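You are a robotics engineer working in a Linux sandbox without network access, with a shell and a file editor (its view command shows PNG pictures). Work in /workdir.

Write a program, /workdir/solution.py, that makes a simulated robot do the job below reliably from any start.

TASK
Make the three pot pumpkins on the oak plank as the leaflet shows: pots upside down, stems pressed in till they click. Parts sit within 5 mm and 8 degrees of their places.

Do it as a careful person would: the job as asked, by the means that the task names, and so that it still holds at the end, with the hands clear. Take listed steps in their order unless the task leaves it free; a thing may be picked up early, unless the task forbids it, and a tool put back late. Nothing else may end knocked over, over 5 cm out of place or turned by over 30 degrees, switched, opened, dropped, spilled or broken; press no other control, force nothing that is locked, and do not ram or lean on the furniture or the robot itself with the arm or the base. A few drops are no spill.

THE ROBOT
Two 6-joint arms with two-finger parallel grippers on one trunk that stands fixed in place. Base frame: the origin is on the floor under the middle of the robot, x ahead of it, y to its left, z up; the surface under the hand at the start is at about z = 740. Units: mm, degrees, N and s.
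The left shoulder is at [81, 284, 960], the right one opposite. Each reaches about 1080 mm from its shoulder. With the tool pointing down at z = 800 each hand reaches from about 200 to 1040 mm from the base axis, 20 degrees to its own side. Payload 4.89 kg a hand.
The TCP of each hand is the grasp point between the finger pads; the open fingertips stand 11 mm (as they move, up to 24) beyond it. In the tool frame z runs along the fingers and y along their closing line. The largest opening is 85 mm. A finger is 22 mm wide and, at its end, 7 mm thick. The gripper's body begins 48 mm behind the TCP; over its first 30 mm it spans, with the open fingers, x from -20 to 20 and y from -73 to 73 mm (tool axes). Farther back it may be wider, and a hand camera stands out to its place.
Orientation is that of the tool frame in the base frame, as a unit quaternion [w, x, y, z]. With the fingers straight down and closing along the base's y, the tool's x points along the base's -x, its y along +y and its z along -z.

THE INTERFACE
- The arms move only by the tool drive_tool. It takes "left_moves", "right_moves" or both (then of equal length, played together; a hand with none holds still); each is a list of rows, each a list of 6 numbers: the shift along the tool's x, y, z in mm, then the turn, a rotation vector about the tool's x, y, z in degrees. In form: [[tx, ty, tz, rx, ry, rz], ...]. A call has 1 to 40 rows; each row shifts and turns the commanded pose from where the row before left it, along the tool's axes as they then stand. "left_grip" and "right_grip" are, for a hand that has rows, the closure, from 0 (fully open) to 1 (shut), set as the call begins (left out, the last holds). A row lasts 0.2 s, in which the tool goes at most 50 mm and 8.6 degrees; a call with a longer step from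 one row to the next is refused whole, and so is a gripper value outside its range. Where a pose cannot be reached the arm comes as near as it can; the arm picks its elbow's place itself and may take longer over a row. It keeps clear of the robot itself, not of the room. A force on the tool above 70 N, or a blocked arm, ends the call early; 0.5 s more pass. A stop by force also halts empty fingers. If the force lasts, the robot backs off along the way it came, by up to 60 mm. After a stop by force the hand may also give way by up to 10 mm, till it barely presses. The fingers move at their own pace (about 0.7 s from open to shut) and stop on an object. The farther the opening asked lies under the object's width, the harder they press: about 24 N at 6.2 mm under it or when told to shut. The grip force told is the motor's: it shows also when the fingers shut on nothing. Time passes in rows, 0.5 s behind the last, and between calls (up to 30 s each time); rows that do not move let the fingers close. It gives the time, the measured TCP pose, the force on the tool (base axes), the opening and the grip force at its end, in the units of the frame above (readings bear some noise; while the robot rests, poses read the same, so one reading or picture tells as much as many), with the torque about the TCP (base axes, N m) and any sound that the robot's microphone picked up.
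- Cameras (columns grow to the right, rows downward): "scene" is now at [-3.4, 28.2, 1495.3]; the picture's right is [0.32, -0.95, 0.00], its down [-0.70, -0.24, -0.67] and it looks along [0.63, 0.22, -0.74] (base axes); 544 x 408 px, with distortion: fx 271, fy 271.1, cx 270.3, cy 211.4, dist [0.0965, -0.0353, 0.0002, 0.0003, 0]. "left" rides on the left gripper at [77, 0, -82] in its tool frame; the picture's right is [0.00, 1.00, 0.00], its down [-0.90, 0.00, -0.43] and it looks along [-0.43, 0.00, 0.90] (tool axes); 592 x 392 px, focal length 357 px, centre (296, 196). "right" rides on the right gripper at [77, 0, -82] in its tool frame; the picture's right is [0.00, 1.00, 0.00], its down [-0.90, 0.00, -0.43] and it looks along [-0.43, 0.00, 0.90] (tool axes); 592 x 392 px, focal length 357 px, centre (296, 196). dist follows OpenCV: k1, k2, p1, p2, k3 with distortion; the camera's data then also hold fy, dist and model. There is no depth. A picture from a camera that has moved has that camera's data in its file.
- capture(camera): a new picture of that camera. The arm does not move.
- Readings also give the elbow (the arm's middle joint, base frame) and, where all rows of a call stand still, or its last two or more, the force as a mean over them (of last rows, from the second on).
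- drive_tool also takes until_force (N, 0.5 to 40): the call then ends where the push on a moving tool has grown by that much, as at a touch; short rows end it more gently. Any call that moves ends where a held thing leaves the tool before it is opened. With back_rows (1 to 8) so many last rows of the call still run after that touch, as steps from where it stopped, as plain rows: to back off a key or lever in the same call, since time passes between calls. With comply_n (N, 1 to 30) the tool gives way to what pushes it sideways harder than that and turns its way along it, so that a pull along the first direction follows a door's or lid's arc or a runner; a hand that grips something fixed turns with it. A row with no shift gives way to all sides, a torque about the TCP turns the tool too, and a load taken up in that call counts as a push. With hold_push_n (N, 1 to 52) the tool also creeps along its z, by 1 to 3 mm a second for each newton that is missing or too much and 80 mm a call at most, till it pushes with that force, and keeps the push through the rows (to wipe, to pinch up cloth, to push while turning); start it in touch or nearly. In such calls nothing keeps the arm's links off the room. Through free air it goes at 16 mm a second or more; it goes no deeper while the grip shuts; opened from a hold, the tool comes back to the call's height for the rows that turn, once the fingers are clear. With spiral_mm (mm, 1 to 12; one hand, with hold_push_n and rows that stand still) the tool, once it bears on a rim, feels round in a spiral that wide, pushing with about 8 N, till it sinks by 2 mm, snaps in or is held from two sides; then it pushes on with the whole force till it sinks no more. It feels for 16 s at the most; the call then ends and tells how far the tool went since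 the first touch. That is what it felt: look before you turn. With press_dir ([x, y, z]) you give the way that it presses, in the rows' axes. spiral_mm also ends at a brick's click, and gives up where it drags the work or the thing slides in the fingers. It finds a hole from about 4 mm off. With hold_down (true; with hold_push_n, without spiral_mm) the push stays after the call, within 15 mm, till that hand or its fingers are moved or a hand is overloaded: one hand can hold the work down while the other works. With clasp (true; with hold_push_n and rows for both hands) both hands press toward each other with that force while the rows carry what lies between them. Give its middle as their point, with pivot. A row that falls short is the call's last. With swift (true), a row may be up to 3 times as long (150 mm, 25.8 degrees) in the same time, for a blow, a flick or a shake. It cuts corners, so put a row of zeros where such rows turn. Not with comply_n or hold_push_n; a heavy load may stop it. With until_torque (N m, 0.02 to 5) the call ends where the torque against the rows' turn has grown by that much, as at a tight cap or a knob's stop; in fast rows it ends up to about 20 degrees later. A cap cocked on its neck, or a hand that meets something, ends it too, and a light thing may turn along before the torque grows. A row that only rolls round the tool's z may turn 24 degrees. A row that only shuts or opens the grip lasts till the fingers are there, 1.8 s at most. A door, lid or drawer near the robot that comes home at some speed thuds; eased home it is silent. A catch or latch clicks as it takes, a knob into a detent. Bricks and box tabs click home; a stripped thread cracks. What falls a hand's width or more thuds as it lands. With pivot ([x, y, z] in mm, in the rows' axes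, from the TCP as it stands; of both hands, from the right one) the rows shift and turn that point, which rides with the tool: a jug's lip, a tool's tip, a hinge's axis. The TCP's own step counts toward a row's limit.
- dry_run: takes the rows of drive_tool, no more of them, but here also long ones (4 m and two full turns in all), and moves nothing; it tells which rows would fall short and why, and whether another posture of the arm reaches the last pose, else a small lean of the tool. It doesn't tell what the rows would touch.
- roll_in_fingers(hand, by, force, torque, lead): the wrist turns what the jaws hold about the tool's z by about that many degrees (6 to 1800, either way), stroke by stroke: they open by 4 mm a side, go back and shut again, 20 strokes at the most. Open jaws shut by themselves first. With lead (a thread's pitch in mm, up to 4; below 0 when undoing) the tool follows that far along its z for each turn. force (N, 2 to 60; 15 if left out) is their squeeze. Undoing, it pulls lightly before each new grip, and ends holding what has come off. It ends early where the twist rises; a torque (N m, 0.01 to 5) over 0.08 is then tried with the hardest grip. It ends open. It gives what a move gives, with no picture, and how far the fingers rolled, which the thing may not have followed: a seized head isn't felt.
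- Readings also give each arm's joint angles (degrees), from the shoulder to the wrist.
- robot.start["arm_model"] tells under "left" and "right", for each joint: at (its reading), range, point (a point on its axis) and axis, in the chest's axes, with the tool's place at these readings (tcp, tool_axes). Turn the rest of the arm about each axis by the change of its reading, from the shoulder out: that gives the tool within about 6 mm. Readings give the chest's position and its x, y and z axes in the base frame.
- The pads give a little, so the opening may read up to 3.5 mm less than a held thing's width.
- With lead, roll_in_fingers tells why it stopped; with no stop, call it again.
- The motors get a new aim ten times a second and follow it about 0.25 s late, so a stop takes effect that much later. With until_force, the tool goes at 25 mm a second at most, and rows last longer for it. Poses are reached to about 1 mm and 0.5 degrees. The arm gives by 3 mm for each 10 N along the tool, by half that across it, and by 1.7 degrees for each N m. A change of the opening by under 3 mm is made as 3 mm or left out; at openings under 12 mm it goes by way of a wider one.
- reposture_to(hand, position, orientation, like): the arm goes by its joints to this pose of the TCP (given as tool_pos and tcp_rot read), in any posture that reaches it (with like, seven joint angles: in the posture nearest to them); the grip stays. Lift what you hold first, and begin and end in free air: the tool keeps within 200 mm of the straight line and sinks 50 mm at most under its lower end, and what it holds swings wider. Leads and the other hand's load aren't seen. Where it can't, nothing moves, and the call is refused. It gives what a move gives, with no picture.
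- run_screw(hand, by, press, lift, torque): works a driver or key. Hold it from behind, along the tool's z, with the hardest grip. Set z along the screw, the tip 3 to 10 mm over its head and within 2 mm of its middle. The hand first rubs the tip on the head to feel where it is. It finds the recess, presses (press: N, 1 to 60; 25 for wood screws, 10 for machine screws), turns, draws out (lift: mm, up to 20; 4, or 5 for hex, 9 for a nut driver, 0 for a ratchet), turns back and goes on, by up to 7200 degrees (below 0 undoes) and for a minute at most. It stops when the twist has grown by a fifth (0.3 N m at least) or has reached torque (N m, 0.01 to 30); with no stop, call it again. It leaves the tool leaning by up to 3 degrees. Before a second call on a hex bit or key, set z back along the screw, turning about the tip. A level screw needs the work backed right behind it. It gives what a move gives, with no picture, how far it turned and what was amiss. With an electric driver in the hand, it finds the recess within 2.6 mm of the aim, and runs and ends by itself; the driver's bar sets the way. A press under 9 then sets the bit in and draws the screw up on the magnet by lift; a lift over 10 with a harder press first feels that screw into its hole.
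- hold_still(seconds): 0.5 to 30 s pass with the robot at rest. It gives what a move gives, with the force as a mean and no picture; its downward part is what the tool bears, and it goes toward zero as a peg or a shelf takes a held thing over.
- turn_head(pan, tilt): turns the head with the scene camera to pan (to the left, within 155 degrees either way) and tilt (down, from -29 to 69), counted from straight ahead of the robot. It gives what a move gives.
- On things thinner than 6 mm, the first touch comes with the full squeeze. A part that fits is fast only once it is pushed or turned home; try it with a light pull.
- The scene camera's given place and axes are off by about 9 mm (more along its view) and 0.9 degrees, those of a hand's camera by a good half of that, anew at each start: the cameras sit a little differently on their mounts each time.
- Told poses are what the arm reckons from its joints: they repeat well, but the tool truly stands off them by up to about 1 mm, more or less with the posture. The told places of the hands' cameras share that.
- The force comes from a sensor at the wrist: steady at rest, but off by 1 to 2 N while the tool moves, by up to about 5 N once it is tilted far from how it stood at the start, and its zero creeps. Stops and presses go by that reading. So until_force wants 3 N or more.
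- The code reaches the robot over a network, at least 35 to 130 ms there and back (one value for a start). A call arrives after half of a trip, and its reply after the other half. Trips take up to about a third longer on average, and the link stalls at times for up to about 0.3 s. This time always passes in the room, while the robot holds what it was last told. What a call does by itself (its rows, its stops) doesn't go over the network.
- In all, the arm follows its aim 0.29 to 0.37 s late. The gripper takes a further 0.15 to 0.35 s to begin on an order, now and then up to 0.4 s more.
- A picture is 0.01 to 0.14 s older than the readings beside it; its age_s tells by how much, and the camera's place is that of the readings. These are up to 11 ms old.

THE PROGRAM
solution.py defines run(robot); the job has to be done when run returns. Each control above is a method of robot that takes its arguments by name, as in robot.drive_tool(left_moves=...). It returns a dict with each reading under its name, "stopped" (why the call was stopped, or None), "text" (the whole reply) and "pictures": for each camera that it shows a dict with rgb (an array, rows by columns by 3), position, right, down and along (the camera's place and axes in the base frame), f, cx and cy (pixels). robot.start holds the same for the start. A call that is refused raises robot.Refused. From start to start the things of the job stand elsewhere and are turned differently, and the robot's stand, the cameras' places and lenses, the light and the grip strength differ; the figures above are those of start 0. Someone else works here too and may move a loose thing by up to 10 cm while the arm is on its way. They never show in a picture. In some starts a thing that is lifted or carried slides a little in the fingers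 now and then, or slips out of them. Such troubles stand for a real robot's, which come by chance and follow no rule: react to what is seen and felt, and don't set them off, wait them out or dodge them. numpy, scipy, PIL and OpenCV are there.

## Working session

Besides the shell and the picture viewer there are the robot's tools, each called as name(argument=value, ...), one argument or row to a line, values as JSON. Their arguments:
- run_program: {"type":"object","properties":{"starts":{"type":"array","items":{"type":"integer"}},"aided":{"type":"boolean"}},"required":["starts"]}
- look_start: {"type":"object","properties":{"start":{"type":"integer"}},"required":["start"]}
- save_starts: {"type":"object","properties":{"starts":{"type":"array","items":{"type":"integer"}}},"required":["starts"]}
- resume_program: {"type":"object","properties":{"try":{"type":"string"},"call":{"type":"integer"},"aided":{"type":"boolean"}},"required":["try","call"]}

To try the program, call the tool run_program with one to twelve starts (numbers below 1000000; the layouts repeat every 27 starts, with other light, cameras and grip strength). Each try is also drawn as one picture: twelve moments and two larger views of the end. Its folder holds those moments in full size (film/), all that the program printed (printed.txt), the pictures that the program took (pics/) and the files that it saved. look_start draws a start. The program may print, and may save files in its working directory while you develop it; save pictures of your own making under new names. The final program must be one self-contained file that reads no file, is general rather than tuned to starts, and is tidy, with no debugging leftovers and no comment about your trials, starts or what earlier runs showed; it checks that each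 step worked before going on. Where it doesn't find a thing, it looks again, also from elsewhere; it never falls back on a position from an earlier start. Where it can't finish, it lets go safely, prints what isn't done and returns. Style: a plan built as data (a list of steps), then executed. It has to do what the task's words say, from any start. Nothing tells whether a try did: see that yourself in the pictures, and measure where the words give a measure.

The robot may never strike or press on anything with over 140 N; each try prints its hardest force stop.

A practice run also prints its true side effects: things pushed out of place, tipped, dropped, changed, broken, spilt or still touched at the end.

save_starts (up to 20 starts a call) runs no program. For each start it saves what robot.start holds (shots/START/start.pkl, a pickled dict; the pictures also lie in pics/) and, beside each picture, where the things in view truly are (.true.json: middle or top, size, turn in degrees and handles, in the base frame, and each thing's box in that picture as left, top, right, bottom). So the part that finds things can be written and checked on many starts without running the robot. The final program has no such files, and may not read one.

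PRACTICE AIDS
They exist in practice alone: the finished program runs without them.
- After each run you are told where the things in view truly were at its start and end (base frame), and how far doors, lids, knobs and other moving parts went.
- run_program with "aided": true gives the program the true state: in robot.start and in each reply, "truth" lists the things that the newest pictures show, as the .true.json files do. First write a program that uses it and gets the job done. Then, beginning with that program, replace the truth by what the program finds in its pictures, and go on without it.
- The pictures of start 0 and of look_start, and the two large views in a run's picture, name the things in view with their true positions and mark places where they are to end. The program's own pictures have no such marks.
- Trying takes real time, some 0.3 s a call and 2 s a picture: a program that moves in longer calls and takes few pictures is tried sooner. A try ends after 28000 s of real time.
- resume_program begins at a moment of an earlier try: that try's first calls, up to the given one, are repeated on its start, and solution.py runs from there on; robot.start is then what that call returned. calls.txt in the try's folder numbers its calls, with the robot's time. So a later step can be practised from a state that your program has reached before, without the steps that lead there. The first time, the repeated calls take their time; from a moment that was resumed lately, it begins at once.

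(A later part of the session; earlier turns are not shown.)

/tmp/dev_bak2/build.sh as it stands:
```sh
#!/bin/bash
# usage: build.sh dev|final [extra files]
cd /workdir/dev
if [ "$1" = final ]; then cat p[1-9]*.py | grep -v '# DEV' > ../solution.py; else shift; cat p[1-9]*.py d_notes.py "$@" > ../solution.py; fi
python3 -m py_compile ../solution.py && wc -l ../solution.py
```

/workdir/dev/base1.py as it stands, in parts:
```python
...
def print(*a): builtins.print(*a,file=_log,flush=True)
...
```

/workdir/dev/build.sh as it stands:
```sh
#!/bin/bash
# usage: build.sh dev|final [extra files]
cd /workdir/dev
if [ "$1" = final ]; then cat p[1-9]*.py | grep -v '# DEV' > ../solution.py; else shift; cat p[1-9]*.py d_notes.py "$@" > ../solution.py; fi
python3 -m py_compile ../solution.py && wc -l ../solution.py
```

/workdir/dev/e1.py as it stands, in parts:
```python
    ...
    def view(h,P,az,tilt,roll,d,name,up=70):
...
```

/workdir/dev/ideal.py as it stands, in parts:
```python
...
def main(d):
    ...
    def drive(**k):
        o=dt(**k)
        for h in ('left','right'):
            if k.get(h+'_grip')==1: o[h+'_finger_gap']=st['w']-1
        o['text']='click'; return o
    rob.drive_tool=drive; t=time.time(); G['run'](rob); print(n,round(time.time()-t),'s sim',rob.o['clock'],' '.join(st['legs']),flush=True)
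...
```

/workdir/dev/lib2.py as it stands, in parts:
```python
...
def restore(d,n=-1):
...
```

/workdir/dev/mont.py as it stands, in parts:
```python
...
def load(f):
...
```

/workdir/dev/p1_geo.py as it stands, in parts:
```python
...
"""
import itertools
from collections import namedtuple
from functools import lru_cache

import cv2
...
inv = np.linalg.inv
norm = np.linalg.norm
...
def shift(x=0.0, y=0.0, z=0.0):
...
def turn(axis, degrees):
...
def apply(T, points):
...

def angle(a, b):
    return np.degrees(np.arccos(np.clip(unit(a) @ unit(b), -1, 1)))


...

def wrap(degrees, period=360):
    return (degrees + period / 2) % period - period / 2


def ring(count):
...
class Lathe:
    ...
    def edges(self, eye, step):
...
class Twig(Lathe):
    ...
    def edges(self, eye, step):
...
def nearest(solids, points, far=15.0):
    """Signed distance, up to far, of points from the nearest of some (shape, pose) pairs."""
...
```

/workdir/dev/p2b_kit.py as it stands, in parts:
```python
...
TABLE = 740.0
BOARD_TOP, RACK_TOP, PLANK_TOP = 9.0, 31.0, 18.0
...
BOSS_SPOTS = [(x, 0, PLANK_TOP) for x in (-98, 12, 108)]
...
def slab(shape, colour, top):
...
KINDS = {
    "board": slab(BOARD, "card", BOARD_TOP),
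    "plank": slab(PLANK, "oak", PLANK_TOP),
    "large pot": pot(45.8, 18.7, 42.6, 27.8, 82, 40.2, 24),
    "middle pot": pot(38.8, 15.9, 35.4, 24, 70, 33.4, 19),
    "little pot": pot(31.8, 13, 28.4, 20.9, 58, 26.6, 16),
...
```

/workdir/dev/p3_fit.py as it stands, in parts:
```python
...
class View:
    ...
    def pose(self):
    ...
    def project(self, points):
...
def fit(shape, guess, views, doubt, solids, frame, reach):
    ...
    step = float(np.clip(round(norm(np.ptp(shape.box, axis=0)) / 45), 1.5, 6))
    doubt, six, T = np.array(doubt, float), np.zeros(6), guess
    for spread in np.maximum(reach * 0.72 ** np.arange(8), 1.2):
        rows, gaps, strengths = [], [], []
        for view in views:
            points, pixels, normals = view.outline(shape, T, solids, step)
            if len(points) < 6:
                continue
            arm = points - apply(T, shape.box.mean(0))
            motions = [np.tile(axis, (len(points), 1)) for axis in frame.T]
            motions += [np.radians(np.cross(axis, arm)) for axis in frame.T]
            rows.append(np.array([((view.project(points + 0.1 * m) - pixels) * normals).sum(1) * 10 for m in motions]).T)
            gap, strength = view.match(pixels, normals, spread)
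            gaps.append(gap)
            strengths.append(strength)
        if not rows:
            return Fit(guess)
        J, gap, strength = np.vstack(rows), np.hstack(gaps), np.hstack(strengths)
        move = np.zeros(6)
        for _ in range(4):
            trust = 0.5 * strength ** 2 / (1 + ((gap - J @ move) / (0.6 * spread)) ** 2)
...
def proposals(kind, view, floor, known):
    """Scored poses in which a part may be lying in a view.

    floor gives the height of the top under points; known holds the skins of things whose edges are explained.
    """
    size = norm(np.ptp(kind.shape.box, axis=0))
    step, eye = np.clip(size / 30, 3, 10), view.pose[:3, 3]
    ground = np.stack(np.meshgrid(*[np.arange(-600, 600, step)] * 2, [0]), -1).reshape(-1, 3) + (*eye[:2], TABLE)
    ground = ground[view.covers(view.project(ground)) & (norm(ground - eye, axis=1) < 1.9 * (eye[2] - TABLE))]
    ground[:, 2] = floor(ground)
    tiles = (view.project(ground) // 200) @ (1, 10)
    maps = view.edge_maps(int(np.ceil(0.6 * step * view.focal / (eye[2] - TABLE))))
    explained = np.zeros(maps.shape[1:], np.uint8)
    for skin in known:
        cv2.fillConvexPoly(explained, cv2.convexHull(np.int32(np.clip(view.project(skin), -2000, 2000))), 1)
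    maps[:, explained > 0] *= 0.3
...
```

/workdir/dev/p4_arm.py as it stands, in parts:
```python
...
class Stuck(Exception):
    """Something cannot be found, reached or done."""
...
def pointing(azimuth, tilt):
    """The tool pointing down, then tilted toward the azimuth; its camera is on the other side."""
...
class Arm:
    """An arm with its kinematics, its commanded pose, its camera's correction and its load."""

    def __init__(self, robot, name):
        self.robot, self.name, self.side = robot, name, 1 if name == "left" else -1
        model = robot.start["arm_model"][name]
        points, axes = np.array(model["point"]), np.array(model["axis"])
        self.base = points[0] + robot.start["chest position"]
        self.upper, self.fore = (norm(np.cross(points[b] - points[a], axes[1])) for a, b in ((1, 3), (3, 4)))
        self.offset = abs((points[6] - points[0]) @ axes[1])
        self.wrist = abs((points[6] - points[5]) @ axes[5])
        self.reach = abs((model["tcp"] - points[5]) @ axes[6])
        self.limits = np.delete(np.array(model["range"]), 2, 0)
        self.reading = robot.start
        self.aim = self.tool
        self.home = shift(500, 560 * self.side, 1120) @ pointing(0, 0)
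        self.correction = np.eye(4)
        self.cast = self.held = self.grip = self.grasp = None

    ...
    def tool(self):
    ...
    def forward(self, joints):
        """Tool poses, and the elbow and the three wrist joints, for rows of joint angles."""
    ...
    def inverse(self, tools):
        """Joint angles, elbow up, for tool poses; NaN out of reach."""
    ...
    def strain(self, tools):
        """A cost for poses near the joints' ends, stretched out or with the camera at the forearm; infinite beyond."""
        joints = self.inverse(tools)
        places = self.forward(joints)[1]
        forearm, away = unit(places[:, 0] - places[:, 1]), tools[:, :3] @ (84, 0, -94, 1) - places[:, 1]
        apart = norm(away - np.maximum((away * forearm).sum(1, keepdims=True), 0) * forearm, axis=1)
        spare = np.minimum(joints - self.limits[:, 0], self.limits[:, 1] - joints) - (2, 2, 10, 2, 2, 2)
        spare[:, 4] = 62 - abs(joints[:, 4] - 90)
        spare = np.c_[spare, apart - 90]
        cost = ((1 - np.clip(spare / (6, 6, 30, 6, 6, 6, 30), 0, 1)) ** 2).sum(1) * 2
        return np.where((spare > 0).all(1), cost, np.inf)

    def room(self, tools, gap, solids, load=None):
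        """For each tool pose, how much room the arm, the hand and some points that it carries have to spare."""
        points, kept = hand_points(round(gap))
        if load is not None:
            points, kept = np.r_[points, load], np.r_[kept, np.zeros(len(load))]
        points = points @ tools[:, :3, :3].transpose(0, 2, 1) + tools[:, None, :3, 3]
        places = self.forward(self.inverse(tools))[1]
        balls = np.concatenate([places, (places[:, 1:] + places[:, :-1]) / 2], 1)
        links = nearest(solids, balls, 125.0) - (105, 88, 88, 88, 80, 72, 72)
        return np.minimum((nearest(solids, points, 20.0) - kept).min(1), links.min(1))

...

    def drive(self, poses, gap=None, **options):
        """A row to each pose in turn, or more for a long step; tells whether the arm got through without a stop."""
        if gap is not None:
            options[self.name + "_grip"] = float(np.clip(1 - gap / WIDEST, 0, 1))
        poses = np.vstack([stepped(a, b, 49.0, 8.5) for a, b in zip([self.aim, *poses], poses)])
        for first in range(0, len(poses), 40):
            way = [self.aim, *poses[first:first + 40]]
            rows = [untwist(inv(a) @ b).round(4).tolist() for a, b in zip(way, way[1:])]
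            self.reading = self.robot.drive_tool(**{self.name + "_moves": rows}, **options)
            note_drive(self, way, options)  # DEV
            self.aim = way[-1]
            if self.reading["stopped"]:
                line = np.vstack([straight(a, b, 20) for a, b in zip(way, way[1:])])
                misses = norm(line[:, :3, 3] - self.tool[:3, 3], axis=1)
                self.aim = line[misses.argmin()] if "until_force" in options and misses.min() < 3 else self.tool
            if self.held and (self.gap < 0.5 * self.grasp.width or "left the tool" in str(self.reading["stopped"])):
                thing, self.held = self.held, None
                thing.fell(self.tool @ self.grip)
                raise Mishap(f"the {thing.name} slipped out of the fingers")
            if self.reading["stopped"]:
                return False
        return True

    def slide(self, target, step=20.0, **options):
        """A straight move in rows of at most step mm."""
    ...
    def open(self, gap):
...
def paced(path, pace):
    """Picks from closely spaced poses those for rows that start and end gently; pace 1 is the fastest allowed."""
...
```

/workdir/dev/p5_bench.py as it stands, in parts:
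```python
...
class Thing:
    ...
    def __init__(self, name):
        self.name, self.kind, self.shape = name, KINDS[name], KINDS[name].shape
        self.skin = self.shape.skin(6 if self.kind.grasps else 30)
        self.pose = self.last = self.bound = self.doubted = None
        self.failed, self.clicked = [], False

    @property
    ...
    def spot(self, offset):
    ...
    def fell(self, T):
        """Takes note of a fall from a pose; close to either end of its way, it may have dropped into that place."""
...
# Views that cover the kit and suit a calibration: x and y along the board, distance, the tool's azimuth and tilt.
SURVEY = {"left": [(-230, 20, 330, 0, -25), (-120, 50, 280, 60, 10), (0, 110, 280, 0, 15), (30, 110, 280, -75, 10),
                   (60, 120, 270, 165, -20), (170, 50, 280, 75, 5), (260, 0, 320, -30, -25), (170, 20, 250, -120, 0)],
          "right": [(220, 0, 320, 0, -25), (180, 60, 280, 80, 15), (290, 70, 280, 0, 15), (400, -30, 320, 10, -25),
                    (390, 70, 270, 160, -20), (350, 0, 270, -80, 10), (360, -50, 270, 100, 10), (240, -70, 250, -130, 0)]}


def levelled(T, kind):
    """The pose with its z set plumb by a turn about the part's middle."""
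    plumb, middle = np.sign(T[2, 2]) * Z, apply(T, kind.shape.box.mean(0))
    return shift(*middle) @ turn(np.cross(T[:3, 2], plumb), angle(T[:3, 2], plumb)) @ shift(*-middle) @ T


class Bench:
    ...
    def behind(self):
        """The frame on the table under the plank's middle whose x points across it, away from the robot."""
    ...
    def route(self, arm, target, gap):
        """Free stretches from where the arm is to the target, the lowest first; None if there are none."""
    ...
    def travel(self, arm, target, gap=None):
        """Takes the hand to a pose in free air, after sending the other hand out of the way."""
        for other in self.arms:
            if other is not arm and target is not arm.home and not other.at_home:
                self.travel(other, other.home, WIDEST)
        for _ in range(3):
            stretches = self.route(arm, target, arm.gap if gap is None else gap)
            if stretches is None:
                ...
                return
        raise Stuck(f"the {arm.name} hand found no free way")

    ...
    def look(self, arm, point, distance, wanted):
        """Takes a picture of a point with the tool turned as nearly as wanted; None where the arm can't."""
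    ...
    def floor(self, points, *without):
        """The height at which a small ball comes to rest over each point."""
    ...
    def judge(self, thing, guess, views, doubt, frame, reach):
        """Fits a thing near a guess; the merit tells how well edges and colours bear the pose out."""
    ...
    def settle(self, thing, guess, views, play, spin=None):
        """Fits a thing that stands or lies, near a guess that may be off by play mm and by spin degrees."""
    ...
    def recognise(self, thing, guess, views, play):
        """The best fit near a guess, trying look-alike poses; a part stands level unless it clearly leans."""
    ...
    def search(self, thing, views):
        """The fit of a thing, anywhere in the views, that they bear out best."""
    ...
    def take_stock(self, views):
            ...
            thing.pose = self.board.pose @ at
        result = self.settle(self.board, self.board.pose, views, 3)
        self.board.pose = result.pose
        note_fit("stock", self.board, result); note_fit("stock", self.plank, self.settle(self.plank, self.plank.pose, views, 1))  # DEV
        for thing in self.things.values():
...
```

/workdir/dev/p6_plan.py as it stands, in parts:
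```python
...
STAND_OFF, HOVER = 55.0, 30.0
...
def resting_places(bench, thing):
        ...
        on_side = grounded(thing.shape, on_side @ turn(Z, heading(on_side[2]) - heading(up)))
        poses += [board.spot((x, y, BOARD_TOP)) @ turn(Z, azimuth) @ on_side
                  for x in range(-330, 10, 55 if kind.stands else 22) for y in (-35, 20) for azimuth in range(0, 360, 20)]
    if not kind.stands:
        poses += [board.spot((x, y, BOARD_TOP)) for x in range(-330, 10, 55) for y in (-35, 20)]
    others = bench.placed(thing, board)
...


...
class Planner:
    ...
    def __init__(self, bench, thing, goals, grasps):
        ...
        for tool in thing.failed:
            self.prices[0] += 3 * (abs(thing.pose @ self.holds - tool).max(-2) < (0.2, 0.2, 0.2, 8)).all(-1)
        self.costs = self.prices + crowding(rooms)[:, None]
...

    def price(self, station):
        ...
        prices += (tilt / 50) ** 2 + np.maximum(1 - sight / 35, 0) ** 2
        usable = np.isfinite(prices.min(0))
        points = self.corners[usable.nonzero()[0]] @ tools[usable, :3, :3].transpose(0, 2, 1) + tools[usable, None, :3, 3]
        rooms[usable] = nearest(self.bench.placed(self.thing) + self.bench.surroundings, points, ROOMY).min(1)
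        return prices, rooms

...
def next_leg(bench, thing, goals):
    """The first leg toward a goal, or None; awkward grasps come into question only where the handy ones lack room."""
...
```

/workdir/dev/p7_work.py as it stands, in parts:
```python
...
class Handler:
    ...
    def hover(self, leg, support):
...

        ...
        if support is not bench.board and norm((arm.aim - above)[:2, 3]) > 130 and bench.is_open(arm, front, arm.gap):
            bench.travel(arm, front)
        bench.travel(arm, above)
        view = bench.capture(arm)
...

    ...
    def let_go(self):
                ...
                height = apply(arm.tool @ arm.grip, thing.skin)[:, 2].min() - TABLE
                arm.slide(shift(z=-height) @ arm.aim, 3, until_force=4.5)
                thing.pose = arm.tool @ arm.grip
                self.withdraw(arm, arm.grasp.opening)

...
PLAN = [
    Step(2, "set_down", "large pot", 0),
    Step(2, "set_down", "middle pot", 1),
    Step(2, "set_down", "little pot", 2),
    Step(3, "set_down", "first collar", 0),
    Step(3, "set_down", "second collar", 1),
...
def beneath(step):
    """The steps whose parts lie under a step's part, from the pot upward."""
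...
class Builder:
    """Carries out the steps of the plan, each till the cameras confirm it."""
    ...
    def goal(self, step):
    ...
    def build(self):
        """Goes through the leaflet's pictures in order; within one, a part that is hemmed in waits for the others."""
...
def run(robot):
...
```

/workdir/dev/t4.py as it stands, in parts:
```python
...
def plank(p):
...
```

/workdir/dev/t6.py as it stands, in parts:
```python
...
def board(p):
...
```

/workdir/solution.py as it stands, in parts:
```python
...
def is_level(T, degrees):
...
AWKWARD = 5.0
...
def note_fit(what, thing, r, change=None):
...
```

```bash
cd /workdir && export OMP_NUM_THREADS=1 && sed -n '71,75p' runs/019_start95/calls.txt | cut -c1-300; cat > /tmp/r.py <<'EOF'
exec(open('dev/lib2.py').read())
def note(*a): pass
b,arm,v=restore('runs/019_start95',26); th=arm.held
B=Builder.__new__(Builder); B.bench=b; B.things=b.things
leg=next_leg(b,th,[(B.goal(PLAN[0]),0)])
above=shift(z=HOVER)@leg.place; front=shift(*-110*b.behind[:3,0])@above
T=np.array([arm.aim,front,shift(z=103)@front,above]); np.set_printoptions(precision=1,suppress=True,linewidth=200)
print(T[:,:3,3]); J=arm.inverse(T); print(J,arm.strain(T)); print(arm.forward(J)[1])
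for s in b.route(arm,front,arm.gap):
    t=paced(s,.75); print(np.c_[t[:,:3,3],arm.inverse(t),arm.strain(t)][::2])
EOF
python3 /tmp/r.py; grep -h "^  d" runs/01[5789]*/log.txt | grep -v stopped | python3 -c "
import sys,re,numpy as np
n=0
for l in sys.stdin:
    e=np.array(re.search(r'err \[(.*?)\]',l)[1].split(),float); n+=1
    if np.linalg.norm(e)>8 and 'push_n' not in l: print(l[:150].rstrip())
print(n)" | tail -30
```

```text
71 220.7 s drive_tool
72 221.6 s drive_tool
73 222.6 s drive_tool
74 227.1 s drive_tool
75 227.2 s capture
[[734.3 510.2 812.6]
 [836.4 227.  843.1]
 [836.4 227.  946.1]
 [946.4 227.1 843.1]]
[[ -26.1   57.2   54.    69.3   70.3 -165.5]
 [  19.1   58.1   71.9  148.6  148.  -111.3]
 [  19.1   49.6   71.   139.2  148.  -111.3]
 [  16.7   72.4   41.9  136.5  147.2 -115.5]] [0.  0.2 0.2 0.1]
[[[ 380.7  577.2 1190.6]
  [ 708.9  738.1 1049.1]
  [ 767.9  617.7 1049.1]
  [ 834.8  650.6  982.3]]

 [[ 401.1  302.1 1184.8]
  [ 684.8  204.   932.7]
  [ 641.    77.4  932.7]
  [ 730.7   46.4  964.7]]

 [[ 366.1  314.2 1235.5]
  [ 684.8  204.  1035.7]
  [ 641.    77.4 1035.7]
  [ 730.7   46.4 1067.7]]

 [[ 448.2  303.8 1088.5]
  [ 790.3  201.4  926.9]
  [ 751.9   73.   926.9]
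  [ 840.7   46.4  964.7]]]
[[ 734.6  510.3  823.8  -26.1   56.5   53.5   68.2   70.3 -165.5    0. ]
 [ 734.3  510.2  857.6  -26.1   54.7   51.9   64.7   70.3 -165.5    0. ]]
[[ 735.7  505.3  860.   -25.    54.2   51.9   65.7   72.2 -164.1    0. ]
 [ 744.4  487.   869.7  -20.4   52.3   52.    70.1   80.1 -158.6    0. ]
 [ 758.2  469.3  879.5  -15.8   50.7   52.5   75.2   88.1 -153.1    0. ]
 [ 775.8  450.3  889.2  -11.1   49.4   53.5   81.    96.  -147.5    0. ]
 [ 795.6  428.1  898.9   -6.5   48.3   55.1   87.7  103.9 -142.     0. ]
 [ 815.1  401.8  908.6   -2.    47.5   57.3   95.3  111.8 -136.5    0. ]
 [ 831.9  370.9  918.2    2.6   47.1   60.   103.6  119.6 -131.1    0. ]
 [ 843.7  335.9  927.7    7.    47.1   62.9  112.5  127.3 -125.7    0. ]
 [ 848.6  297.7  937.    11.5   47.5   65.9  121.8  134.9 -120.4    0. ]
 [ 845.1  257.5  946.2   15.8   48.3   68.8  131.4  142.4 -115.2    0. ]
 [ 836.4  227.   953.1   19.1   49.1   70.8  138.5  148.  -111.3    0.2]]
[[ 837.4  226.7  939.3   19.1   50.2   71.   139.8  148.  -111.3    0.2]
 [ 838.4  226.3  884.3   19.1   54.7   71.5  144.8  148.  -111.3    0.2]
 [ 836.4  227.   843.1   19.1   58.1   71.9  148.6  148.  -111.3    0.2]]
  d404 t=1023.9 l n=3 to [896.4 230.1 877.6] err [-0.   0.5  8.7] F [-3.5, -0.4, 16.7] gap 18.1 24.9 {}  ['heard: snap']
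  d465 t=1180.1 r n=3 to [883.2 117.5 857.4] err [-0.6  0.6  9.2] F [-0.3, -0.7, 13.2] gap 21.3 25.1 {}
  d466 t=1181.5 r n=3 to [883.2 117.5 854.9] err [-0.8 -0.  10.7] F [-2.3, -2.2, 15.1] gap 21.3 24.9 {}  ['heard: snap']
  d501 t=1266.7 r n=3 to [885.4  25.  849.3] err [0.3 0.4 8.8] F [-0.8, -0.9, 13.8] gap 31.5 25.0 {}
  d502 t=1268.1 r n=3 to [885.4  25.  846.8] err [ 0.   0.3 10.2] F [-2.5, -2.6, 16.2] gap 31.5 25.2 {}  ['heard: snap']
  d383 t=935.2 l n=3 to [898.7 278.2 876.5] err [ 0.3 -0.6  8.1] F [1.5, 2.9, 14.1] gap 18.1 24.0 {}  ['heard: snap']
  d442 t=1071.6 l n=3 to [895.6 173.  860.8] err [ 0.6 -0.   8.2] F [-3.4, 3.2, 17.8] gap 21.3 24.5 {}  ['heard: snap']
  d479 t=1150.2 r n=3 to [884.3  77.  849.3] err [-0.3 -0.2  8.5] F [-2.9, -1.4, 10.9] gap 31.6 23.3 {}  ['heard: snap']
  d71 t=220.7 l n=32 to [836.5 227.1 842.8] err [  1.4   2.9 109.6] F [1.2, 3.7, -3.4] gap 72.4 30.6 {}
  d72 t=221.6 l n=6 to [836.5 227.1 842.8] err [  2.8   3.4 103.3] F [0.5, 3.5, -2.7] gap 72.4 30.1 {}
  d73 t=222.6 l n=5 to [836.5 227.1 842.8] err [  2.7   3.4 103.2] F [0.6, 3.4, -2.8] gap 72.4 30.7 {}
  d441 t=1058.6 l n=3 to [944.3 219.3 877.9] err [-0.2 -0.1  8.1] F [-1.9, 3.4, 10.3] gap 18.1 30.7 {}
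  d442 t=1059.9 l n=3 to [944.3 219.3 875.4] err [-0.1 -0.2 10.5] F [-3.0, 3.7, 13.3] gap 18.1 30.7 {}
  d443 t=1061.2 l n=3 to [944.3 219.3 872.9] err [-0.4 -0.  11.8] F [-4.4, 6.6, 17.3] gap 18.1 30.9 {}  ['heard: snap']
  d495 t=1184.6 r n=3 to [942.5   8.5 850.7] err [-0.7 -0.   9.3] F [-1.7, -6.8, 12.8] gap 31.2 31.1 {}
  d496 t=1186.0 r n=3 to [942.5   8.5 848.2] err [-0.6 -0.5 10.8] F [-2.0, -7.4, 14.1] gap 31.2 31.0 {}  ['heard: snap']
  d550 t=1304.2 l n=3 to [934.6 110.5 856.1] err [-0.1 -0.7 10.1] F [1.7, 3.5, 14.7] gap 21.1 30.4 {}
  d551 t=1305.5 l n=3 to [934.6 110.5 853.6] err [ 0.1 -0.9 11.7] F [5.3, 2.8, 17.1] gap 21.1 31.1 {}  ['heard: snap']
  d498 t=1212.3 l n=3 to [992.3 234.7 875.5] err [0.1 0.4 9.5] F [1.3, -3.8, 13.3] gap 17.9 36.9 {}
  d499 t=1213.7 l n=3 to [992.3 234.7 873. ] err [ 0.1 -0.2 11.3] F [-2.3, -4.3, 17.0] gap 17.9 36.6 {}  ['heard: snap']
  d641 t=1595.1 r n=3 to [989.4  11.6 848. ] err [-0.   0.1  9.3] F [-2.3, -1.2, 12.3] gap 31.6 36.7 {}
  d642 t=1596.4 r n=3 to [989.4  11.6 845.5] err [ 0.1  0.3 10.9] F [-5.0, -1.7, 15.5] gap 31.6 36.3 {}  ['heard: snap']
  d373 t=944.9 l n=3 to [790.   83.9 857.5] err [-0.7  0.7  8.3] F [-6.0, 4.5, 18.2] gap 21.4 30.2 {}  ['heard: snap']
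  d428 t=1085.5 r n=3 to [786.3 -21.8 849.2] err [ 0.6 -0.3  8.4] F [-0.3, -2.3, 16.3] gap 31.7 30.1 {}  ['heard: snap']
  d492 t=1252.1 l n=3 to [796.9 177.5 877.3] err [ 0.  -0.7  8.4] F [-1.1, 1.9, 16.5] gap 18.2 29.9 {}  ['heard: snap']
  d388 t=975.7 l n=3 to [786.3 179.3 878.8] err [ 0.2 -0.8  8.9] F [-4.2, -1.0, 16.5] gap 18.0 44.0 {}  ['heard: snap']
  d440 t=1096.3 r n=3 to [781.9 -18.6 848.8] err [0.1 0.3 9.6] F [-4.1, 0.3, 13.2] gap 31.6 43.7 {}
  d441 t=1097.6 r n=3 to [781.9 -18.6 846.3] err [-0.2  0.3 11.1] F [-3.7, 0.2, 17.2] gap 31.6 43.6 {}  ['heard: snap']
  d478 t=1184.7 l n=3 to [772.4  68.6 857.5] err [-0.2 -1.3  8.5] F [2.8, -0.3, 17.1] gap 21.2 43.4 {}  ['heard: snap']
15927
```

```bash
cd /workdir && export OMP_NUM_THREADS=1 && python3 - <<'EOF'
def sub(f, a, b):
    s = open(f).read(); assert s.count(a) == 1, (f, a, s.count(a)); open(f, 'w').write(s.replace(a, b))
sub('dev/p1_geo.py', "from collections import namedtuple\n", "from collections import namedtuple\nfrom contextlib import suppress\n")
sub('dev/p1_geo.py', '''def wrap(degrees''', '''def resemble(poses, T, millimetres, degrees):
    """Which of some poses lie close to a given one."""
    return (abs(poses - T).max(-2) < (*[np.radians(degrees)] * 3, millimetres)).all(-1)


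def wrap(degrees''')
sub('dev/p6_plan.py', "3 * (abs(thing.pose @ self.holds - tool).max(-2) < (0.2, 0.2, 0.2, 8)).all(-1)", "3 * resemble(thing.pose @ self.holds, tool, 8, 11.5)")
sub('dev/p4_arm.py', '''    """An arm with its kinematics, its commanded pose, its camera's correction and its load."""
''', '''    """An arm with its kinematics, its commanded pose, its camera's correction and its load.

    balked: poses that it was sent to and did not reach.
    """
''')
sub('dev/p4_arm.py', "        self.correction = np.eye(4)\n", "        self.correction, self.balked = np.eye(4), []\n")
sub('dev/p4_arm.py', '''        return np.where((spare > 0).all(1), cost, np.inf)
''', '''        for tool in self.balked:
            cost += 6 * resemble(tools, tool, 40, 8)
        return np.where((spare > 0).all(1), cost, np.inf)
''')
sub('dev/p5_bench.py', '''        raise Stuck(f"the {arm.name} hand found no free way")''', '''        arm.balked.append(target)
        raise Stuck(f"the {arm.name} hand found no free way")''')
sub('dev/p7_work.py', '''            bench.travel(arm, front)
''', '''            with suppress(Stuck):
                bench.travel(arm, front)
''')
EOF
dev/build.sh final; awk 'length>120 {print FILENAME": "FNR": "length}' dev/p*.py | wc -l; awk 'length>120 {print FNR": "$0}' solution.py; python3 -m pyflakes solution.py 2>&1 | head; python3 - <<'EOF'
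import re,ast
s=open('/workdir/solution.py').read(); t=ast.parse(s)
names=set()
for n in ast.walk(t):
    if isinstance(n,(ast.FunctionDef,ast.ClassDef)): names.add(n.name)
    if isinstance(n,ast.Name) and isinstance(n.ctx,ast.Store): names.add(n.id)
    if isinstance(n,ast.Attribute) and isinstance(n.ctx,ast.Store): names.add(n.attr)
print([n for n in names if len(re.findall(r'\b'+n+r'\b',s))<2])
print(re.findall(r'.*\b(?:note\w*|DEV|_T)\b.*',s))
EOF
```

```text
1768 ../solution.py
22
471:     """Grasps of a flat part between two points of its edge: a deep one, a shallow one, and one that grazes the floor."""
487:     lines += [((side * x, y, 2.5), (-side * 25.3, -5.3, 2.5), AWKWARD) for x, y in ((28.3, 23.8), (0, 43.1)) for side in (-1, 1)]
490:     blade = np.array([(x, y, 1.5) for x, y in ((0, 12), (0, 20), (0, 28), (8, 12), (16, 17), (13, 8), (13, -2), (17, -4))])
521:             [(0, 0, 0, 0, 0), (13.8, -0.2, 0, -0.06, -0.02), (27.6, 1.2, 0.1, -0.12, -0.04), (41.4, 3.85, 1.05, -0.18, -0.06)],
680:             rows.append(np.array([((view.project(points + 0.1 * m) - pixels) * normals).sum(1) * 10 for m in motions]).T)
741:                 points, ways = kind.shape.edges(apply(inv(T), eye - ground[here].mean(0)), np.clip(round(size / 20), 3, 12))
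1003:                     (390, 70, 270, 160, -20), (350, 0, 270, -80, 10), (360, -50, 270, 100, 10), (240, -70, 250, -130, 0)]}
1108:         costs = arm.strain(tools) + np.degrees(Rotation.from_matrix(turns[:, :3, :3] @ wanted[:3, :3].T).magnitude()) / 20
1169:         leans = [np.eye(4)] + [turn(way, 25) for way in ring(6) if result.edges < 0.45 and isinstance(thing.shape, Sheet)]
1170:         leaning = max((self.judge(thing, guess @ lean, views, (play, play, play, 6, 6, 3 * play), guess[:3, :3], 1.5 + play)
1179:         found = sorted((pair for view in views for pair in proposals(thing.kind, view, floor, known)), key=lambda f: -f[0])
1234:             views = [self.look(arm, np.array([x, y, TABLE]), 530, pointing(0, 0)) for arm, y in ((right, 70), (left, 280))]
1247:                 own += filter(None, (self.look(arm, apply(across, (x, y, 10)), distance, pointing(azimuth + extra, tilt))
1258:             slab.pose = max((self.recognise(slab, near @ turn(Z, flip), views, 4) for flip in (0, 180)), key=weight).pose
1295:                   for x in range(-330, 10, 55 if kind.stands else 22) for y in (-35, 20) for azimuth in range(0, 360, 20)]
1347:         prices, rooms = np.full((len(self.bench.arms), *tilt.shape), np.inf, np.float32), np.zeros(tilt.shape, np.float32)
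1353:         points = self.corners[usable.nonzero()[0]] @ tools[usable, :3, :3].transpose(0, 2, 1) + tools[usable, None, :3, 3]
1681:         T = self.bench.plank.spot(BOSS_SPOTS[step.boss]) @ shift(z=sum(KINDS[other.part].top for other in beneath(step)))
python3.13: No module named pyflakes
['__call__', 'run']
['        """Takes note of a fall from a pose; close to either end of its way, it may have dropped into that place."""']
```

```bash
cd /workdir && export OMP_NUM_THREADS=1 && python3 - <<'EOF'
def sub(f, a, b):
    f='dev/'+f; s = open(f).read(); assert s.count(a) == 1, (f, a, s.count(a)); open(f, 'w').write(s.replace(a, b))
K='p2b_kit.py'
sub(K,'"""Grasps of a flat part between two points of its edge: a deep one, a shallow one, and one that grazes the floor."""','"""Grasps of a flat part between two points of its edge: deep, shallow, and grazing what it lies on."""')
sub(K,'''    lines += [((side * x, y, 2.5), (-side * 25.3, -5.3, 2.5), AWKWARD) for x, y in ((28.3, 23.8), (0, 43.1)) for side in (-1, 1)]
''','''    lines += [((side * x, y, 2.5), (-side * 25.3, -5.3, 2.5), AWKWARD)
              for x, y in ((28.3, 23.8), (0, 43.1)) for side in (-1, 1)]
''')
sub(K,'''    blade = np.array([(x, y, 1.5) for x, y in ((0, 12), (0, 20), (0, 28), (8, 12), (16, 17), (13, 8), (13, -2), (17, -4))])
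''','''    blade = np.c_[[(0, 12), (0, 20), (0, 28), (8, 12), (16, 17), (13, 8), (13, -2), (17, -4)], np.full(8, 1.5)]
''')
sub(K,'''(27.6, 1.2, 0.1, -0.12, -0.04), (41.4,''','''(27.6, 1.2, 0.1, -0.12, -0.04),
             (41.4,''')
F='p3_fit.py'
sub(F,'''            arm = points - apply(T, shape.box.mean(0))
            motions = [np.tile(axis, (len(points), 1)) for axis in frame.T]
            motions += [np.radians(np.cross(axis, arm)) for axis in frame.T]
            rows.append(np.array([((view.project(points + 0.1 * m) - pixels) * normals).sum(1) * 10 for m in motions]).T)
''','''            levers = points - apply(T, shape.box.mean(0))
            motions = [np.tile(axis, (len(points), 1)) for axis in frame.T]
            motions += [np.radians(np.cross(axis, levers)) for axis in frame.T]
            flows = (view.project(points + 0.1 * np.array(motions)) - pixels) / 0.1
            rows.append((flows * normals).sum(-1).T)
''')
sub(F,'''                points, ways = kind.shape.edges(apply(inv(T), eye - ground[here].mean(0)), np.clip(round(size / 20), 3, 12))
''','''                points, ways = kind.shape.edges(apply(inv(T), eye - ground[here].mean(0)), spacing)
''')
sub(F,'''    step, eye = np.clip(size / 30, 3, 10), view.pose[:3, 3]
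''','''    step, spacing, eye = np.clip(size / 30, 3, 10), np.clip(round(size / 20), 3, 12), view.pose[:3, 3]
''')
B='p5_bench.py'
s=open('dev/'+B).read(); i=s.index('SURVEY = {'); j=s.index('\n\n\ndef levelled')
s=s[:i]+'''SURVEY = {
    "left": [(-230, 20, 330, 0, -25), (-120, 50, 280, 60, 10), (0, 110, 280, 0, 15), (30, 110, 280, -75, 10),
             (60, 120, 270, 165, -20), (170, 50, 280, 75, 5), (260, 0, 320, -30, -25), (170, 20, 250, -120, 0)],
    "right": [(220, 0, 320, 0, -25), (180, 60, 280, 80, 15), (290, 70, 280, 0, 15), (400, -30, 320, 10, -25),
              (390, 70, 270, 160, -20), (350, 0, 270, -80, 10), (360, -50, 270, 100, 10), (240, -70, 250, -130, 0)],
}'''+s[j:]; open('dev/'+B,'w').write(s)
sub(B,'''        costs = arm.strain(tools) + np.degrees(Rotation.from_matrix(turns[:, :3, :3] @ wanted[:3, :3].T).magnitude()) / 20
''','''        unwanted = np.degrees(Rotation.from_matrix(turns[:, :3, :3] @ wanted[:3, :3].T).magnitude())
        costs = arm.strain(tools) + unwanted / 20
''')
sub(B,'''        leans = [np.eye(4)] + [turn(way, 25) for way in ring(6) if result.edges < 0.45 and isinstance(thing.shape, Sheet)]
        leaning = max((self.judge(thing, guess @ lean, views, (play, play, play, 6, 6, 3 * play), guess[:3, :3], 1.5 + play)
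                       for lean in leans), key=weight)
''','''        leans, doubt = [np.eye(4)], (play, play, play, 6, 6, 3 * play)
        if result.edges < 0.45 and isinstance(thing.shape, Sheet):
            leans += [turn(way, 25) for way in ring(6)]
        leaning = max((self.judge(thing, guess @ lean, views, doubt, guess[:3, :3], 1.5 + play) for lean in leans),
                      key=weight)
''')
sub(B,'''        found = sorted((pair for view in views for pair in proposals(thing.kind, view, floor, known)), key=lambda f: -f[0])
        for _, guess in found:
''','''        found = [pair for view in views for pair in proposals(thing.kind, view, floor, known)]
        for _, guess in sorted(found, key=lambda pair: -pair[0]):
''')
sub(B,'''            views = [self.look(arm, np.array([x, y, TABLE]), 530, pointing(0, 0)) for arm, y in ((right, 70), (left, 280))]
''','''            views = [self.look(arm, np.array([x, y, TABLE]), 530, pointing(0, 0))
                     for arm, y in ((right, 70), (left, 280))]
''')
sub(B,'''                own += filter(None, (self.look(arm, apply(across, (x, y, 10)), distance, pointing(azimuth + extra, tilt))
                                     for x, y, distance, azimuth, tilt in SURVEY[arm.name]))
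''','''                own += filter(None, (self.look(arm, apply(across, (x, y, 10)), far, pointing(azimuth + extra, tilt))
                                     for x, y, far, azimuth, tilt in SURVEY[arm.name]))
''')
sub(B,'''            slab.pose = max((self.recognise(slab, near @ turn(Z, flip), views, 4) for flip in (0, 180)), key=weight).pose
''','''            fits = [self.recognise(slab, near @ turn(Z, flip), views, 4) for flip in (0, 180)]
            slab.pose = max(fits, key=weight).pose
''')
sub(B,'''        result = self.settle(self.board, self.board.pose, views, 3)
        self.board.pose = result.pose
        note_fit("stock", self.board, result); note_fit''','''        self.board.pose = self.settle(self.board, self.board.pose, views, 3).pose
        note_fit("stock", self.board, self.settle(self.board, self.board.pose, views, 1)); note_fit''')
sub(B,'"""Takes note of a fall from a pose; close to either end of its way, it may have dropped into that place."""','"""Records a fall from a pose; close to either end of its way, it may have dropped into that place."""')
P='p6_plan.py'
sub(P,'''        poses += [board.spot((x, y, BOARD_TOP)) @ turn(Z, azimuth) @ on_side
                  for x in range(-330, 10, 55 if kind.stands else 22) for y in (-35, 20) for azimuth in range(0, 360, 20)]
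''','''        poses += [board.spot((x, y, BOARD_TOP)) @ turn(Z, azimuth) @ on_side
                  for x in range(-330, 10, 55 if kind.stands else 22) for y in (-35, 20)
                  for azimuth in range(0, 360, 20)]
''')
sub(P,'''        prices, rooms = np.full((len(self.bench.arms), *tilt.shape), np.inf, np.float32), np.zeros(tilt.shape, np.float32)
''','''        prices = np.full((len(self.bench.arms), *tilt.shape), np.inf, np.float32)
''')
sub(P,'''        usable = np.isfinite(prices.min(0))
        points = self.corners[usable.nonzero()[0]] @ tools[usable, :3, :3].transpose(0, 2, 1) + tools[usable, None, :3, 3]
''','''        usable, rooms = np.isfinite(prices.min(0)), np.zeros(tilt.shape, np.float32)
        points = apply_each(tools[usable], self.corners[usable.nonzero()[0]])
''')
sub('p1_geo.py','''def angle(a, b):''','''def apply_each(poses, points):
    return points @ poses[:, :3, :3].transpose(0, 2, 1) + poses[:, None, :3, 3]


def angle(a, b):''')
A='p4_arm.py'
sub(A,'''        points = points @ tools[:, :3, :3].transpose(0, 2, 1) + tools[:, None, :3, 3]
''','')
sub(A,"(nearest(solids, points, 20.0) - kept)","(nearest(solids, apply_each(tools, points), 20.0) - kept)")
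sub(A,'''                thing.fell(self.tool @ self.grip)
''','''                thing.fell(self.tool @ self.grip)
                self.open(self.grasp.opening)
''')
W='p7_work.py'
sub(W,'''        T = self.bench.plank.spot(BOSS_SPOTS[step.boss]) @ shift(z=sum(KINDS[other.part].top for other in beneath(step)))
''','''        height = sum(KINDS[other.part].top for other in beneath(step))
        T = self.bench.plank.spot(BOSS_SPOTS[step.boss]) @ shift(z=height)
''')
sub(W,'''                arm.slide(shift(z=-height) @ arm.aim, 3, until_force=4.5)
                thing.pose = arm.tool @ arm.grip
''','''                with suppress(Mishap):
                    arm.slide(shift(z=-height) @ arm.aim, 3, until_force=4.5)
                thing.pose = arm.tool @ arm.grip
''')
EOF
dev/build.sh final; awk 'length>120 {print FNR": "$0}' solution.py; sed -n '/^class Handler/,$p' solution.py | sed -n '95,175p'
```

```text
1784 ../solution.py
        """
        bench, arm, before = self.bench, leg.arm, support.pose
        arm.held.bound = leg.target
        above = shift(z=HOVER) @ leg.place
        front = shift(*-110 * bench.behind[:3, 0]) @ above
        if support is not bench.board and norm((arm.aim - above)[:2, 3]) > 130 and bench.is_open(arm, front, arm.gap):
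            with suppress(Stuck):
                bench.travel(arm, front)
        bench.travel(arm, above)
        view = bench.capture(arm)
        if self.check_hold(arm, view) > 4:
            return None
        if not self.confirm(support, view) and support is not bench.board:
            raise Mishap(f"the {support.name} is not where it was")
        moved = support.pose @ inv(before) @ leg.target
        return pose(moved[:3, 3], leg.target[:3, :3])

    def lower(self, arm, target, beyond, allowed, fasten=lambda arm: True):
        """Lowers the held part to its target and a little beyond, till it touches, and fastens it there.

        It may stop allowed mm short; a peg that stops higher or does not go home tries round about its hole.
        """
        thing = arm.held
        pegged = thing.shape.box[0, 2] < 0 and is_level(target, 15)
        free = max(8.0, 3 - thing.shape.box[0, 2])
        heights = np.r_[np.arange(HOVER - 5, free, -4.0), np.linspace(free, -beyond, int((free + beyond) / 1.2) + 1)]
        for aside in [0 * Z, *2.8 * ring(6)[[0, 3, 1, 4, 2, 5] if pegged else []]]:
            tool = shift(*aside) @ target @ inv(arm.grip)
            arm.slide(shift(z=HOVER - 2) @ tool, 6)
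            arm.aim = arm.tool
            if not arm.is_at(shift(z=HOVER - 2) @ tool):
                raise Mishap(f"the {thing.name} did not get over its place")
            arm.drive([shift(z=height) @ tool for height in heights], until_force=4.5)
            height = (arm.tool - tool)[2, 3]
            if height < allowed and fasten(arm):
                thing.pose = target
                return self.withdraw(arm, arm.grasp.opening)
            arm.slide(shift(z=HOVER - height) @ arm.aim, 6)
        raise Mishap(f"the {thing.name} met something on its way down")

    def push(self, arm):
        """Pushes the held stem down harder and harder till it clicks, then eases off; tells whether it clicked."""
        thing, touch, slack = arm.held, arm.tool[2, 3], (arm.aim - arm.tool)[2, 3]
        for _ in range(12):
            thing.clicked = any(sound in arm.reading["text"] for sound in ("snap", "click"))
            if thing.clicked or norm(arm.force) > HARDEST_PUSH or touch - arm.tool[2, 3] > 7:
                break
            arm.slide(shift(z=-2.5) @ arm.aim, 0.9)
        arm.slide(shift(z=slack - (arm.aim - arm.tool)[2, 3]) @ arm.aim, 3)
        thing.clicked |= any(sound in arm.reading["text"] for sound in ("snap", "click"))
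        return thing.clicked

    def set_down(self, arm, target):
        beyond, allowed = (0.5, 3.5) if isinstance(arm.held.shape, Sheet) else (2.0, 5.3)
        self.lower(arm, target, beyond, allowed if is_level(target, 15) else 8.0)

    def press_home(self, arm, target):
        self.lower(arm, target, 0.0, 7.5, self.push)

    def let_go(self):
        """Lowers whatever a hand still holds till it touches, and releases it."""
        for arm in self.bench.arms:
            if thing := arm.held:
                height = apply(arm.tool @ arm.grip, thing.skin)[:, 2].min() - TABLE
                with suppress(Mishap):
                    arm.slide(shift(z=-height) @ arm.aim, 3, until_force=4.5)
                thing.pose = arm.tool @ arm.grip
                self.withdraw(arm, arm.grasp.opening)

    def deliver(self, thing, goals, support, finish):
        """Takes a held part to a goal and finishes it there, or else sets it down on the board."""
        for _ in range(5):
            try:
                leg = next_leg(self.bench, thing, goals)
                if leg is None:
                    raise Stuck(f"the {thing.name} cannot be put down from this grasp")
                last = bool(leg.last and goals)
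                target = self.hover(leg, support if last else self.bench.board)
                if target is not None:
                    return (finish if last else self.set_down)(leg.arm, target)
            except (Mishap, Stuck) as trouble:
```

```bash
cd /workdir && grep -h -o "\['heard[^]]*\]" runs/01[5-9]*/log.txt | sort | uniq -c; grep -h -A1 "heard: snap" runs/01[5-9]*/log.txt | grep -v "^--" | awk 'NR%2==0' | cut -d' ' -f1-3 | sort | uniq -c; grep -h "^  d" runs/01[5-9]*/log.txt | grep -o "\['[^h].*\]$" | cut -c1-120 | sort | uniq -c | sort -rn | head; grep -h "^pressed" runs/019*/log.txt | awk '{print $4}' | sort | uniq -c;  grep -h "^lowered" runs/019*/log.txt | grep -v "\[0. 0. 0.\]"
```

```text
      1 ['heard: pop']
    110 ['heard: snap']
      5 ['heard: thud']
     37 pressed birch stem
     36 pressed cork stem
     37 pressed knob stem
     32 True
```

```bash
cd /workdir && grep -B4 -A3 "heard: pop" runs/01[5-9]*/log.txt | cut -c1-230; python3 - <<'EOF'
def sub(f, a, b):
    f='dev/'+f; s = open(f).read(); assert s.count(a) == 1, (f, a, s.count(a)); open(f, 'w').write(s.replace(a, b))
sub('p7_work.py','''            thing.clicked = any(sound in arm.reading["text"] for sound in ("snap", "click"))
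            if thing''','''            if thing''')
sub('p7_work.py','''        thing.clicked |= any(sound in arm.reading["text"] for sound in ("snap", "click"))
''','')
sub('p7_work.py','''        pegged = thing.shape.box[0, 2] < 0 and is_level(target, 15)
''','''        pegged = thing.has_peg and is_level(target, 15)
''')
sub('p5_bench.py','''        self.failed, self.clicked = [], False
''','''        self.failed, self.has_peg, self.clicked = [], self.shape.box[0, 2] < 0, False
''')
sub('p4_arm.py','''            if self.held and (self.gap <''','''            if self.held and self.held.has_peg:
                self.held.clicked |= any(sound in self.reading["text"] for sound in ("snap", "click"))
            if self.held and (self.gap <''')
sub('ideal.py',"o['text']='click'; return o","o['text']='click' if sys._getframe(4).f_code.co_name=='push' else ''; return o")
EOF
python3 - <<'EOF'
import sys; G={'__name__':'x'}
import subprocess; subprocess.run('cd /workdir && dev/build.sh final',shell=True)
exec(open('/workdir/solution.py').read(),G); print({k:G['Thing'](k).has_peg for k in G['KINDS']})
EOF
```

```text
runs/018_start77/log.txt-  d703 t=1811.4 r n=3 to [785.4  29.7 850.3] err [-0.5  0.3  9.1] F [2.8, -0.5, 17.3] gap 31.6 29.8 {}  
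runs/018_start77/log.txt-  d704 t=1812.8 r n=3 to [785.4  29.7 847.8] err [-0.5  0.2 11.5] F [2.9, -1.1, 22.6] gap 31.6 29.5 {}  
runs/018_start77/log.txt-  d705 t=1814.1 r n=3 to [785.4  29.7 845.3] err [-0.1  0.4 13.5] F [3.7, -1.1, 24.8] gap 31.6 30.4 {}  ['heard: snap']
runs/018_start77/log.txt-pressed knob stem True [ 3.7 -1.1 24.8] 1.1
runs/018_start77/log.txt:  d706 t=1815.7 r n=4 to [785.4  29.7 856.7] err [-1.  -0.5  2.7] F [3.8, 2.5, 6.7] gap 31.6 29.8 {}  ['heard: pop']
runs/018_start77/log.txt-  d707 t=1817.4 r n=1 to [785.4  29.7 856.7] err [-1.  -0.2  2.6] F [3.1, 0.6, 3.6] gap 47.2 0.0 {'_grip': 0.44}  
runs/018_start77/log.txt-  d708 t=1819.6 r n=7 to [744.9  53.5 885.2] err [-1.   0.   0.7] F [3.6, 0.6, 3.1] gap 47.2 0.1 {}  
runs/018_start77/log.txt-  d709 t=1826.3 r n=29 to [798.5  22.9 931.9] err [-1.5 -0.3  1.5] F [0.1, 1.1, -0.2] gap 85.2 0.1 {'_grip': 0.0}  
1784 ../solution.py
{'board': np.False_, 'plank': np.False_, 'large pot': np.False_, 'middle pot': np.False_, 'little pot': np.False_, 'first collar': np.False_, 'second collar': np.False_, 'third collar': np.False_, 'green leaf': np.False_, 'yellow leaf': np.False_, 'red leaf': np.False_, 'birch stem': np.True_, 'cork stem': np.True_, 'knob stem': np.True_}
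```

```bash
cd /workdir && grep -A14 "heard: pop" runs/018_start77/log.txt | grep -v "^  [dv]" | cut -c1-200; grep -h "measure knob stem" runs/018_start7[569]/log.txt runs/018_start8[03]/log.txt | grep "tilt 0 " | cut -c1-200; grep -h "^pressed" runs/01[5-9]*/log.txt | sed 's/.*\[//; s/\]//' | awk '{print int($3/3)*3}' | sort -n | uniq -c
```

```text
measure knob stem m=0.59 e=0.69 n=132 at [797.6  22.5 835.1] tilt 0 yaw -30 ERR [0.6 0.5 0.1] true tilt 0 yaw 105.0
sits? knob stem [ 0.7 -0.7  1.2] 0.0 0
STEP Step(picture=5, action='press_home', part='birch stem', boss=0, turn=0) call 712
measure knob stem m=0.62 e=0.71 n=137 at [792.5  77.5 835.2] tilt 0 yaw -16 ERR [-0.5  0.5  1.2] true tilt 0 yaw 153.0
measure knob stem m=0.67 e=0.72 n=132 at [896.7 391.6 835.2] tilt 0 yaw 28 ERR [ 0.7 -0.4  1.2] true tilt 0 yaw -160.0
measure knob stem m=0.57 e=0.66 n=132 at [799.7  21.4 834.9] tilt 0 yaw 45 ERR [-0.3 -0.6  0.9] true tilt 0 yaw 125.0
measure knob stem m=0.58 e=0.67 n=185 at [999.3  74.9 834.5] tilt 0 yaw -0 ERR [ 0.3 -0.1  0.5] true tilt 0 yaw -179.0
measure knob stem m=0.56 e=0.65 n=141 at [799.5  70.6 833.6] tilt 0 yaw -15 ERR [-0.5 -0.4 -0.4] true tilt 0 yaw 161.0
     18 0
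      6 3
      1 9
     12 12
     54 15
     15 18
      3 21
      1 24
```

```bash
cd /workdir && export OMP_NUM_THREADS=1 && python3 - <<'EOF'
def sub(f, a, b):
    f='dev/'+f; s = open(f).read(); assert s.count(a) == 1, (f, a, s.count(a)); open(f, 'w').write(s.replace(a, b))
sub('p4_arm.py','''            if self.held and self.held.has_peg:
                self.held.clicked |= any(sound in self.reading["text"] for sound in ("snap", "click"))
''','''            self.listen()
''')
sub('p4_arm.py','''    def drive(self, poses, gap=None, **options):''','''    def listen(self):
        """Hears the stem that the hand holds, or has last held, click home or pop out again."""
        self.handled = self.held or self.handled
        if self.handled and self.handled.has_peg:
            for sound in re.findall(r"\\b(snap|click|pop)\\b", self.reading["text"]):
                self.handled.clicked = sound != "pop"

    def drive(self, poses, gap=None, **options):''')
sub('p4_arm.py',"self.cast = self.held = self.grip","self.cast = self.held = self.handled = self.grip")
sub('p1_geo.py',"import itertools\n","import itertools\nimport re\n")
sub('p4_arm.py','''    def listen(self):
        """Hears the stem that the hand holds, or has last held, click home or pop out again."""
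        self.handled = self.held or self.handled
        if self.handled and self.handled.has_peg:
''','''    def listen(self):
        """Hears the stem that the hand holds, or has just let go, click home or pop out again."""
        self.handled = self.held or self.handled
        if self.handled and self.handled.has_peg and norm(self.tool[:3, 3] - self.handled.bound[:3, 3]) < 120:
''')
EOF
grep -n "bound" dev/p*.py
```

```text
dev/p4_arm.py:135:        if self.handled and self.handled.has_peg and norm(self.tool[:3, 3] - self.handled.bound[:3, 3]) < 120:
dev/p5_bench.py:7:    pose is None while it is lost; last: where it was then; bound: the pose to which it was last carried;
dev/p5_bench.py:14:        self.pose = self.last = self.bound = self.doubted = None
dev/p5_bench.py:27:        ends = [end for end in (self.pose, self.bound) if end is not None and norm((end - T)[:2, 3]) < 30]
dev/p7_work.py:108:        arm.held.bound = leg.target
```

```bash
cd /workdir && export OMP_NUM_THREADS=1 && python3 - <<'EOF'
def sub(f, a, b):
    f='dev/'+f; s = open(f).read(); assert s.count(a) == 1, (f, a, s.count(a)); open(f, 'w').write(s.replace(a, b))
sub('p4_arm.py'," and norm(self.tool[:3, 3] - self.handled.bound[:3, 3]) < 120:",":")
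sub('p4_arm.py',"or has just let go,","or has last held,")
EOF
dev/build.sh dev; (python3 dev/t35.py runs/019_start94 runs/019_start90 2>&1 | grep -v "^  " | cut -c1-260 & timeout 500 python3 dev/ideal.py runs/019_start95 runs/019_start96 | cut -c1-200; wait); dev/build.sh final; cp solution.py /tmp/final_v1.py; awk 'length>120' solution.py
```

```text
1847 ../solution.py
The three pumpkins are made.
14 98 s sim 516.6 lpL lpL mpL mpL lpL lpL fcL scL tcL glL ylL rlR rlL bsR bsL ksL csR* csL
The three pumpkins are made.
15 89 s sim 585.0 lpL lpL mpL mpL lpL lpR fcL scL tcL glR glL ylR ylL rlR rlL bsR bsL ksR csL
runs/019_start94 boab 0.57/0.59 plap 0.54/0.61 larp 0.46/0.73 midp 0.52/0.73 litp 0.51/0.71 firc 0.55/0.57 secc 0.54/0.55 thic 0.56/0.57 grel 0.59/0.67 yell 0.59/0.70 redl 0.53/0.68 birs 0.45/0.51 cors 0.62/0.66 knos 0.64/0.70
runs/019_start90 boab 0.54/0.56 plap 0.51/0.55 larp 0.46/0.69 midp 0.51/0.70 litp 0.52/0.67 firc 0.51/0.51 secc 0.52/0.52 thic 0.53/0.54 grel 0.55/0.61 yell 0.62/0.68 redl 0.53/0.69 birs 0.45/0.54 cors 0.60/0.65 knos 0.58/0.68
1791 ../solution.py
```

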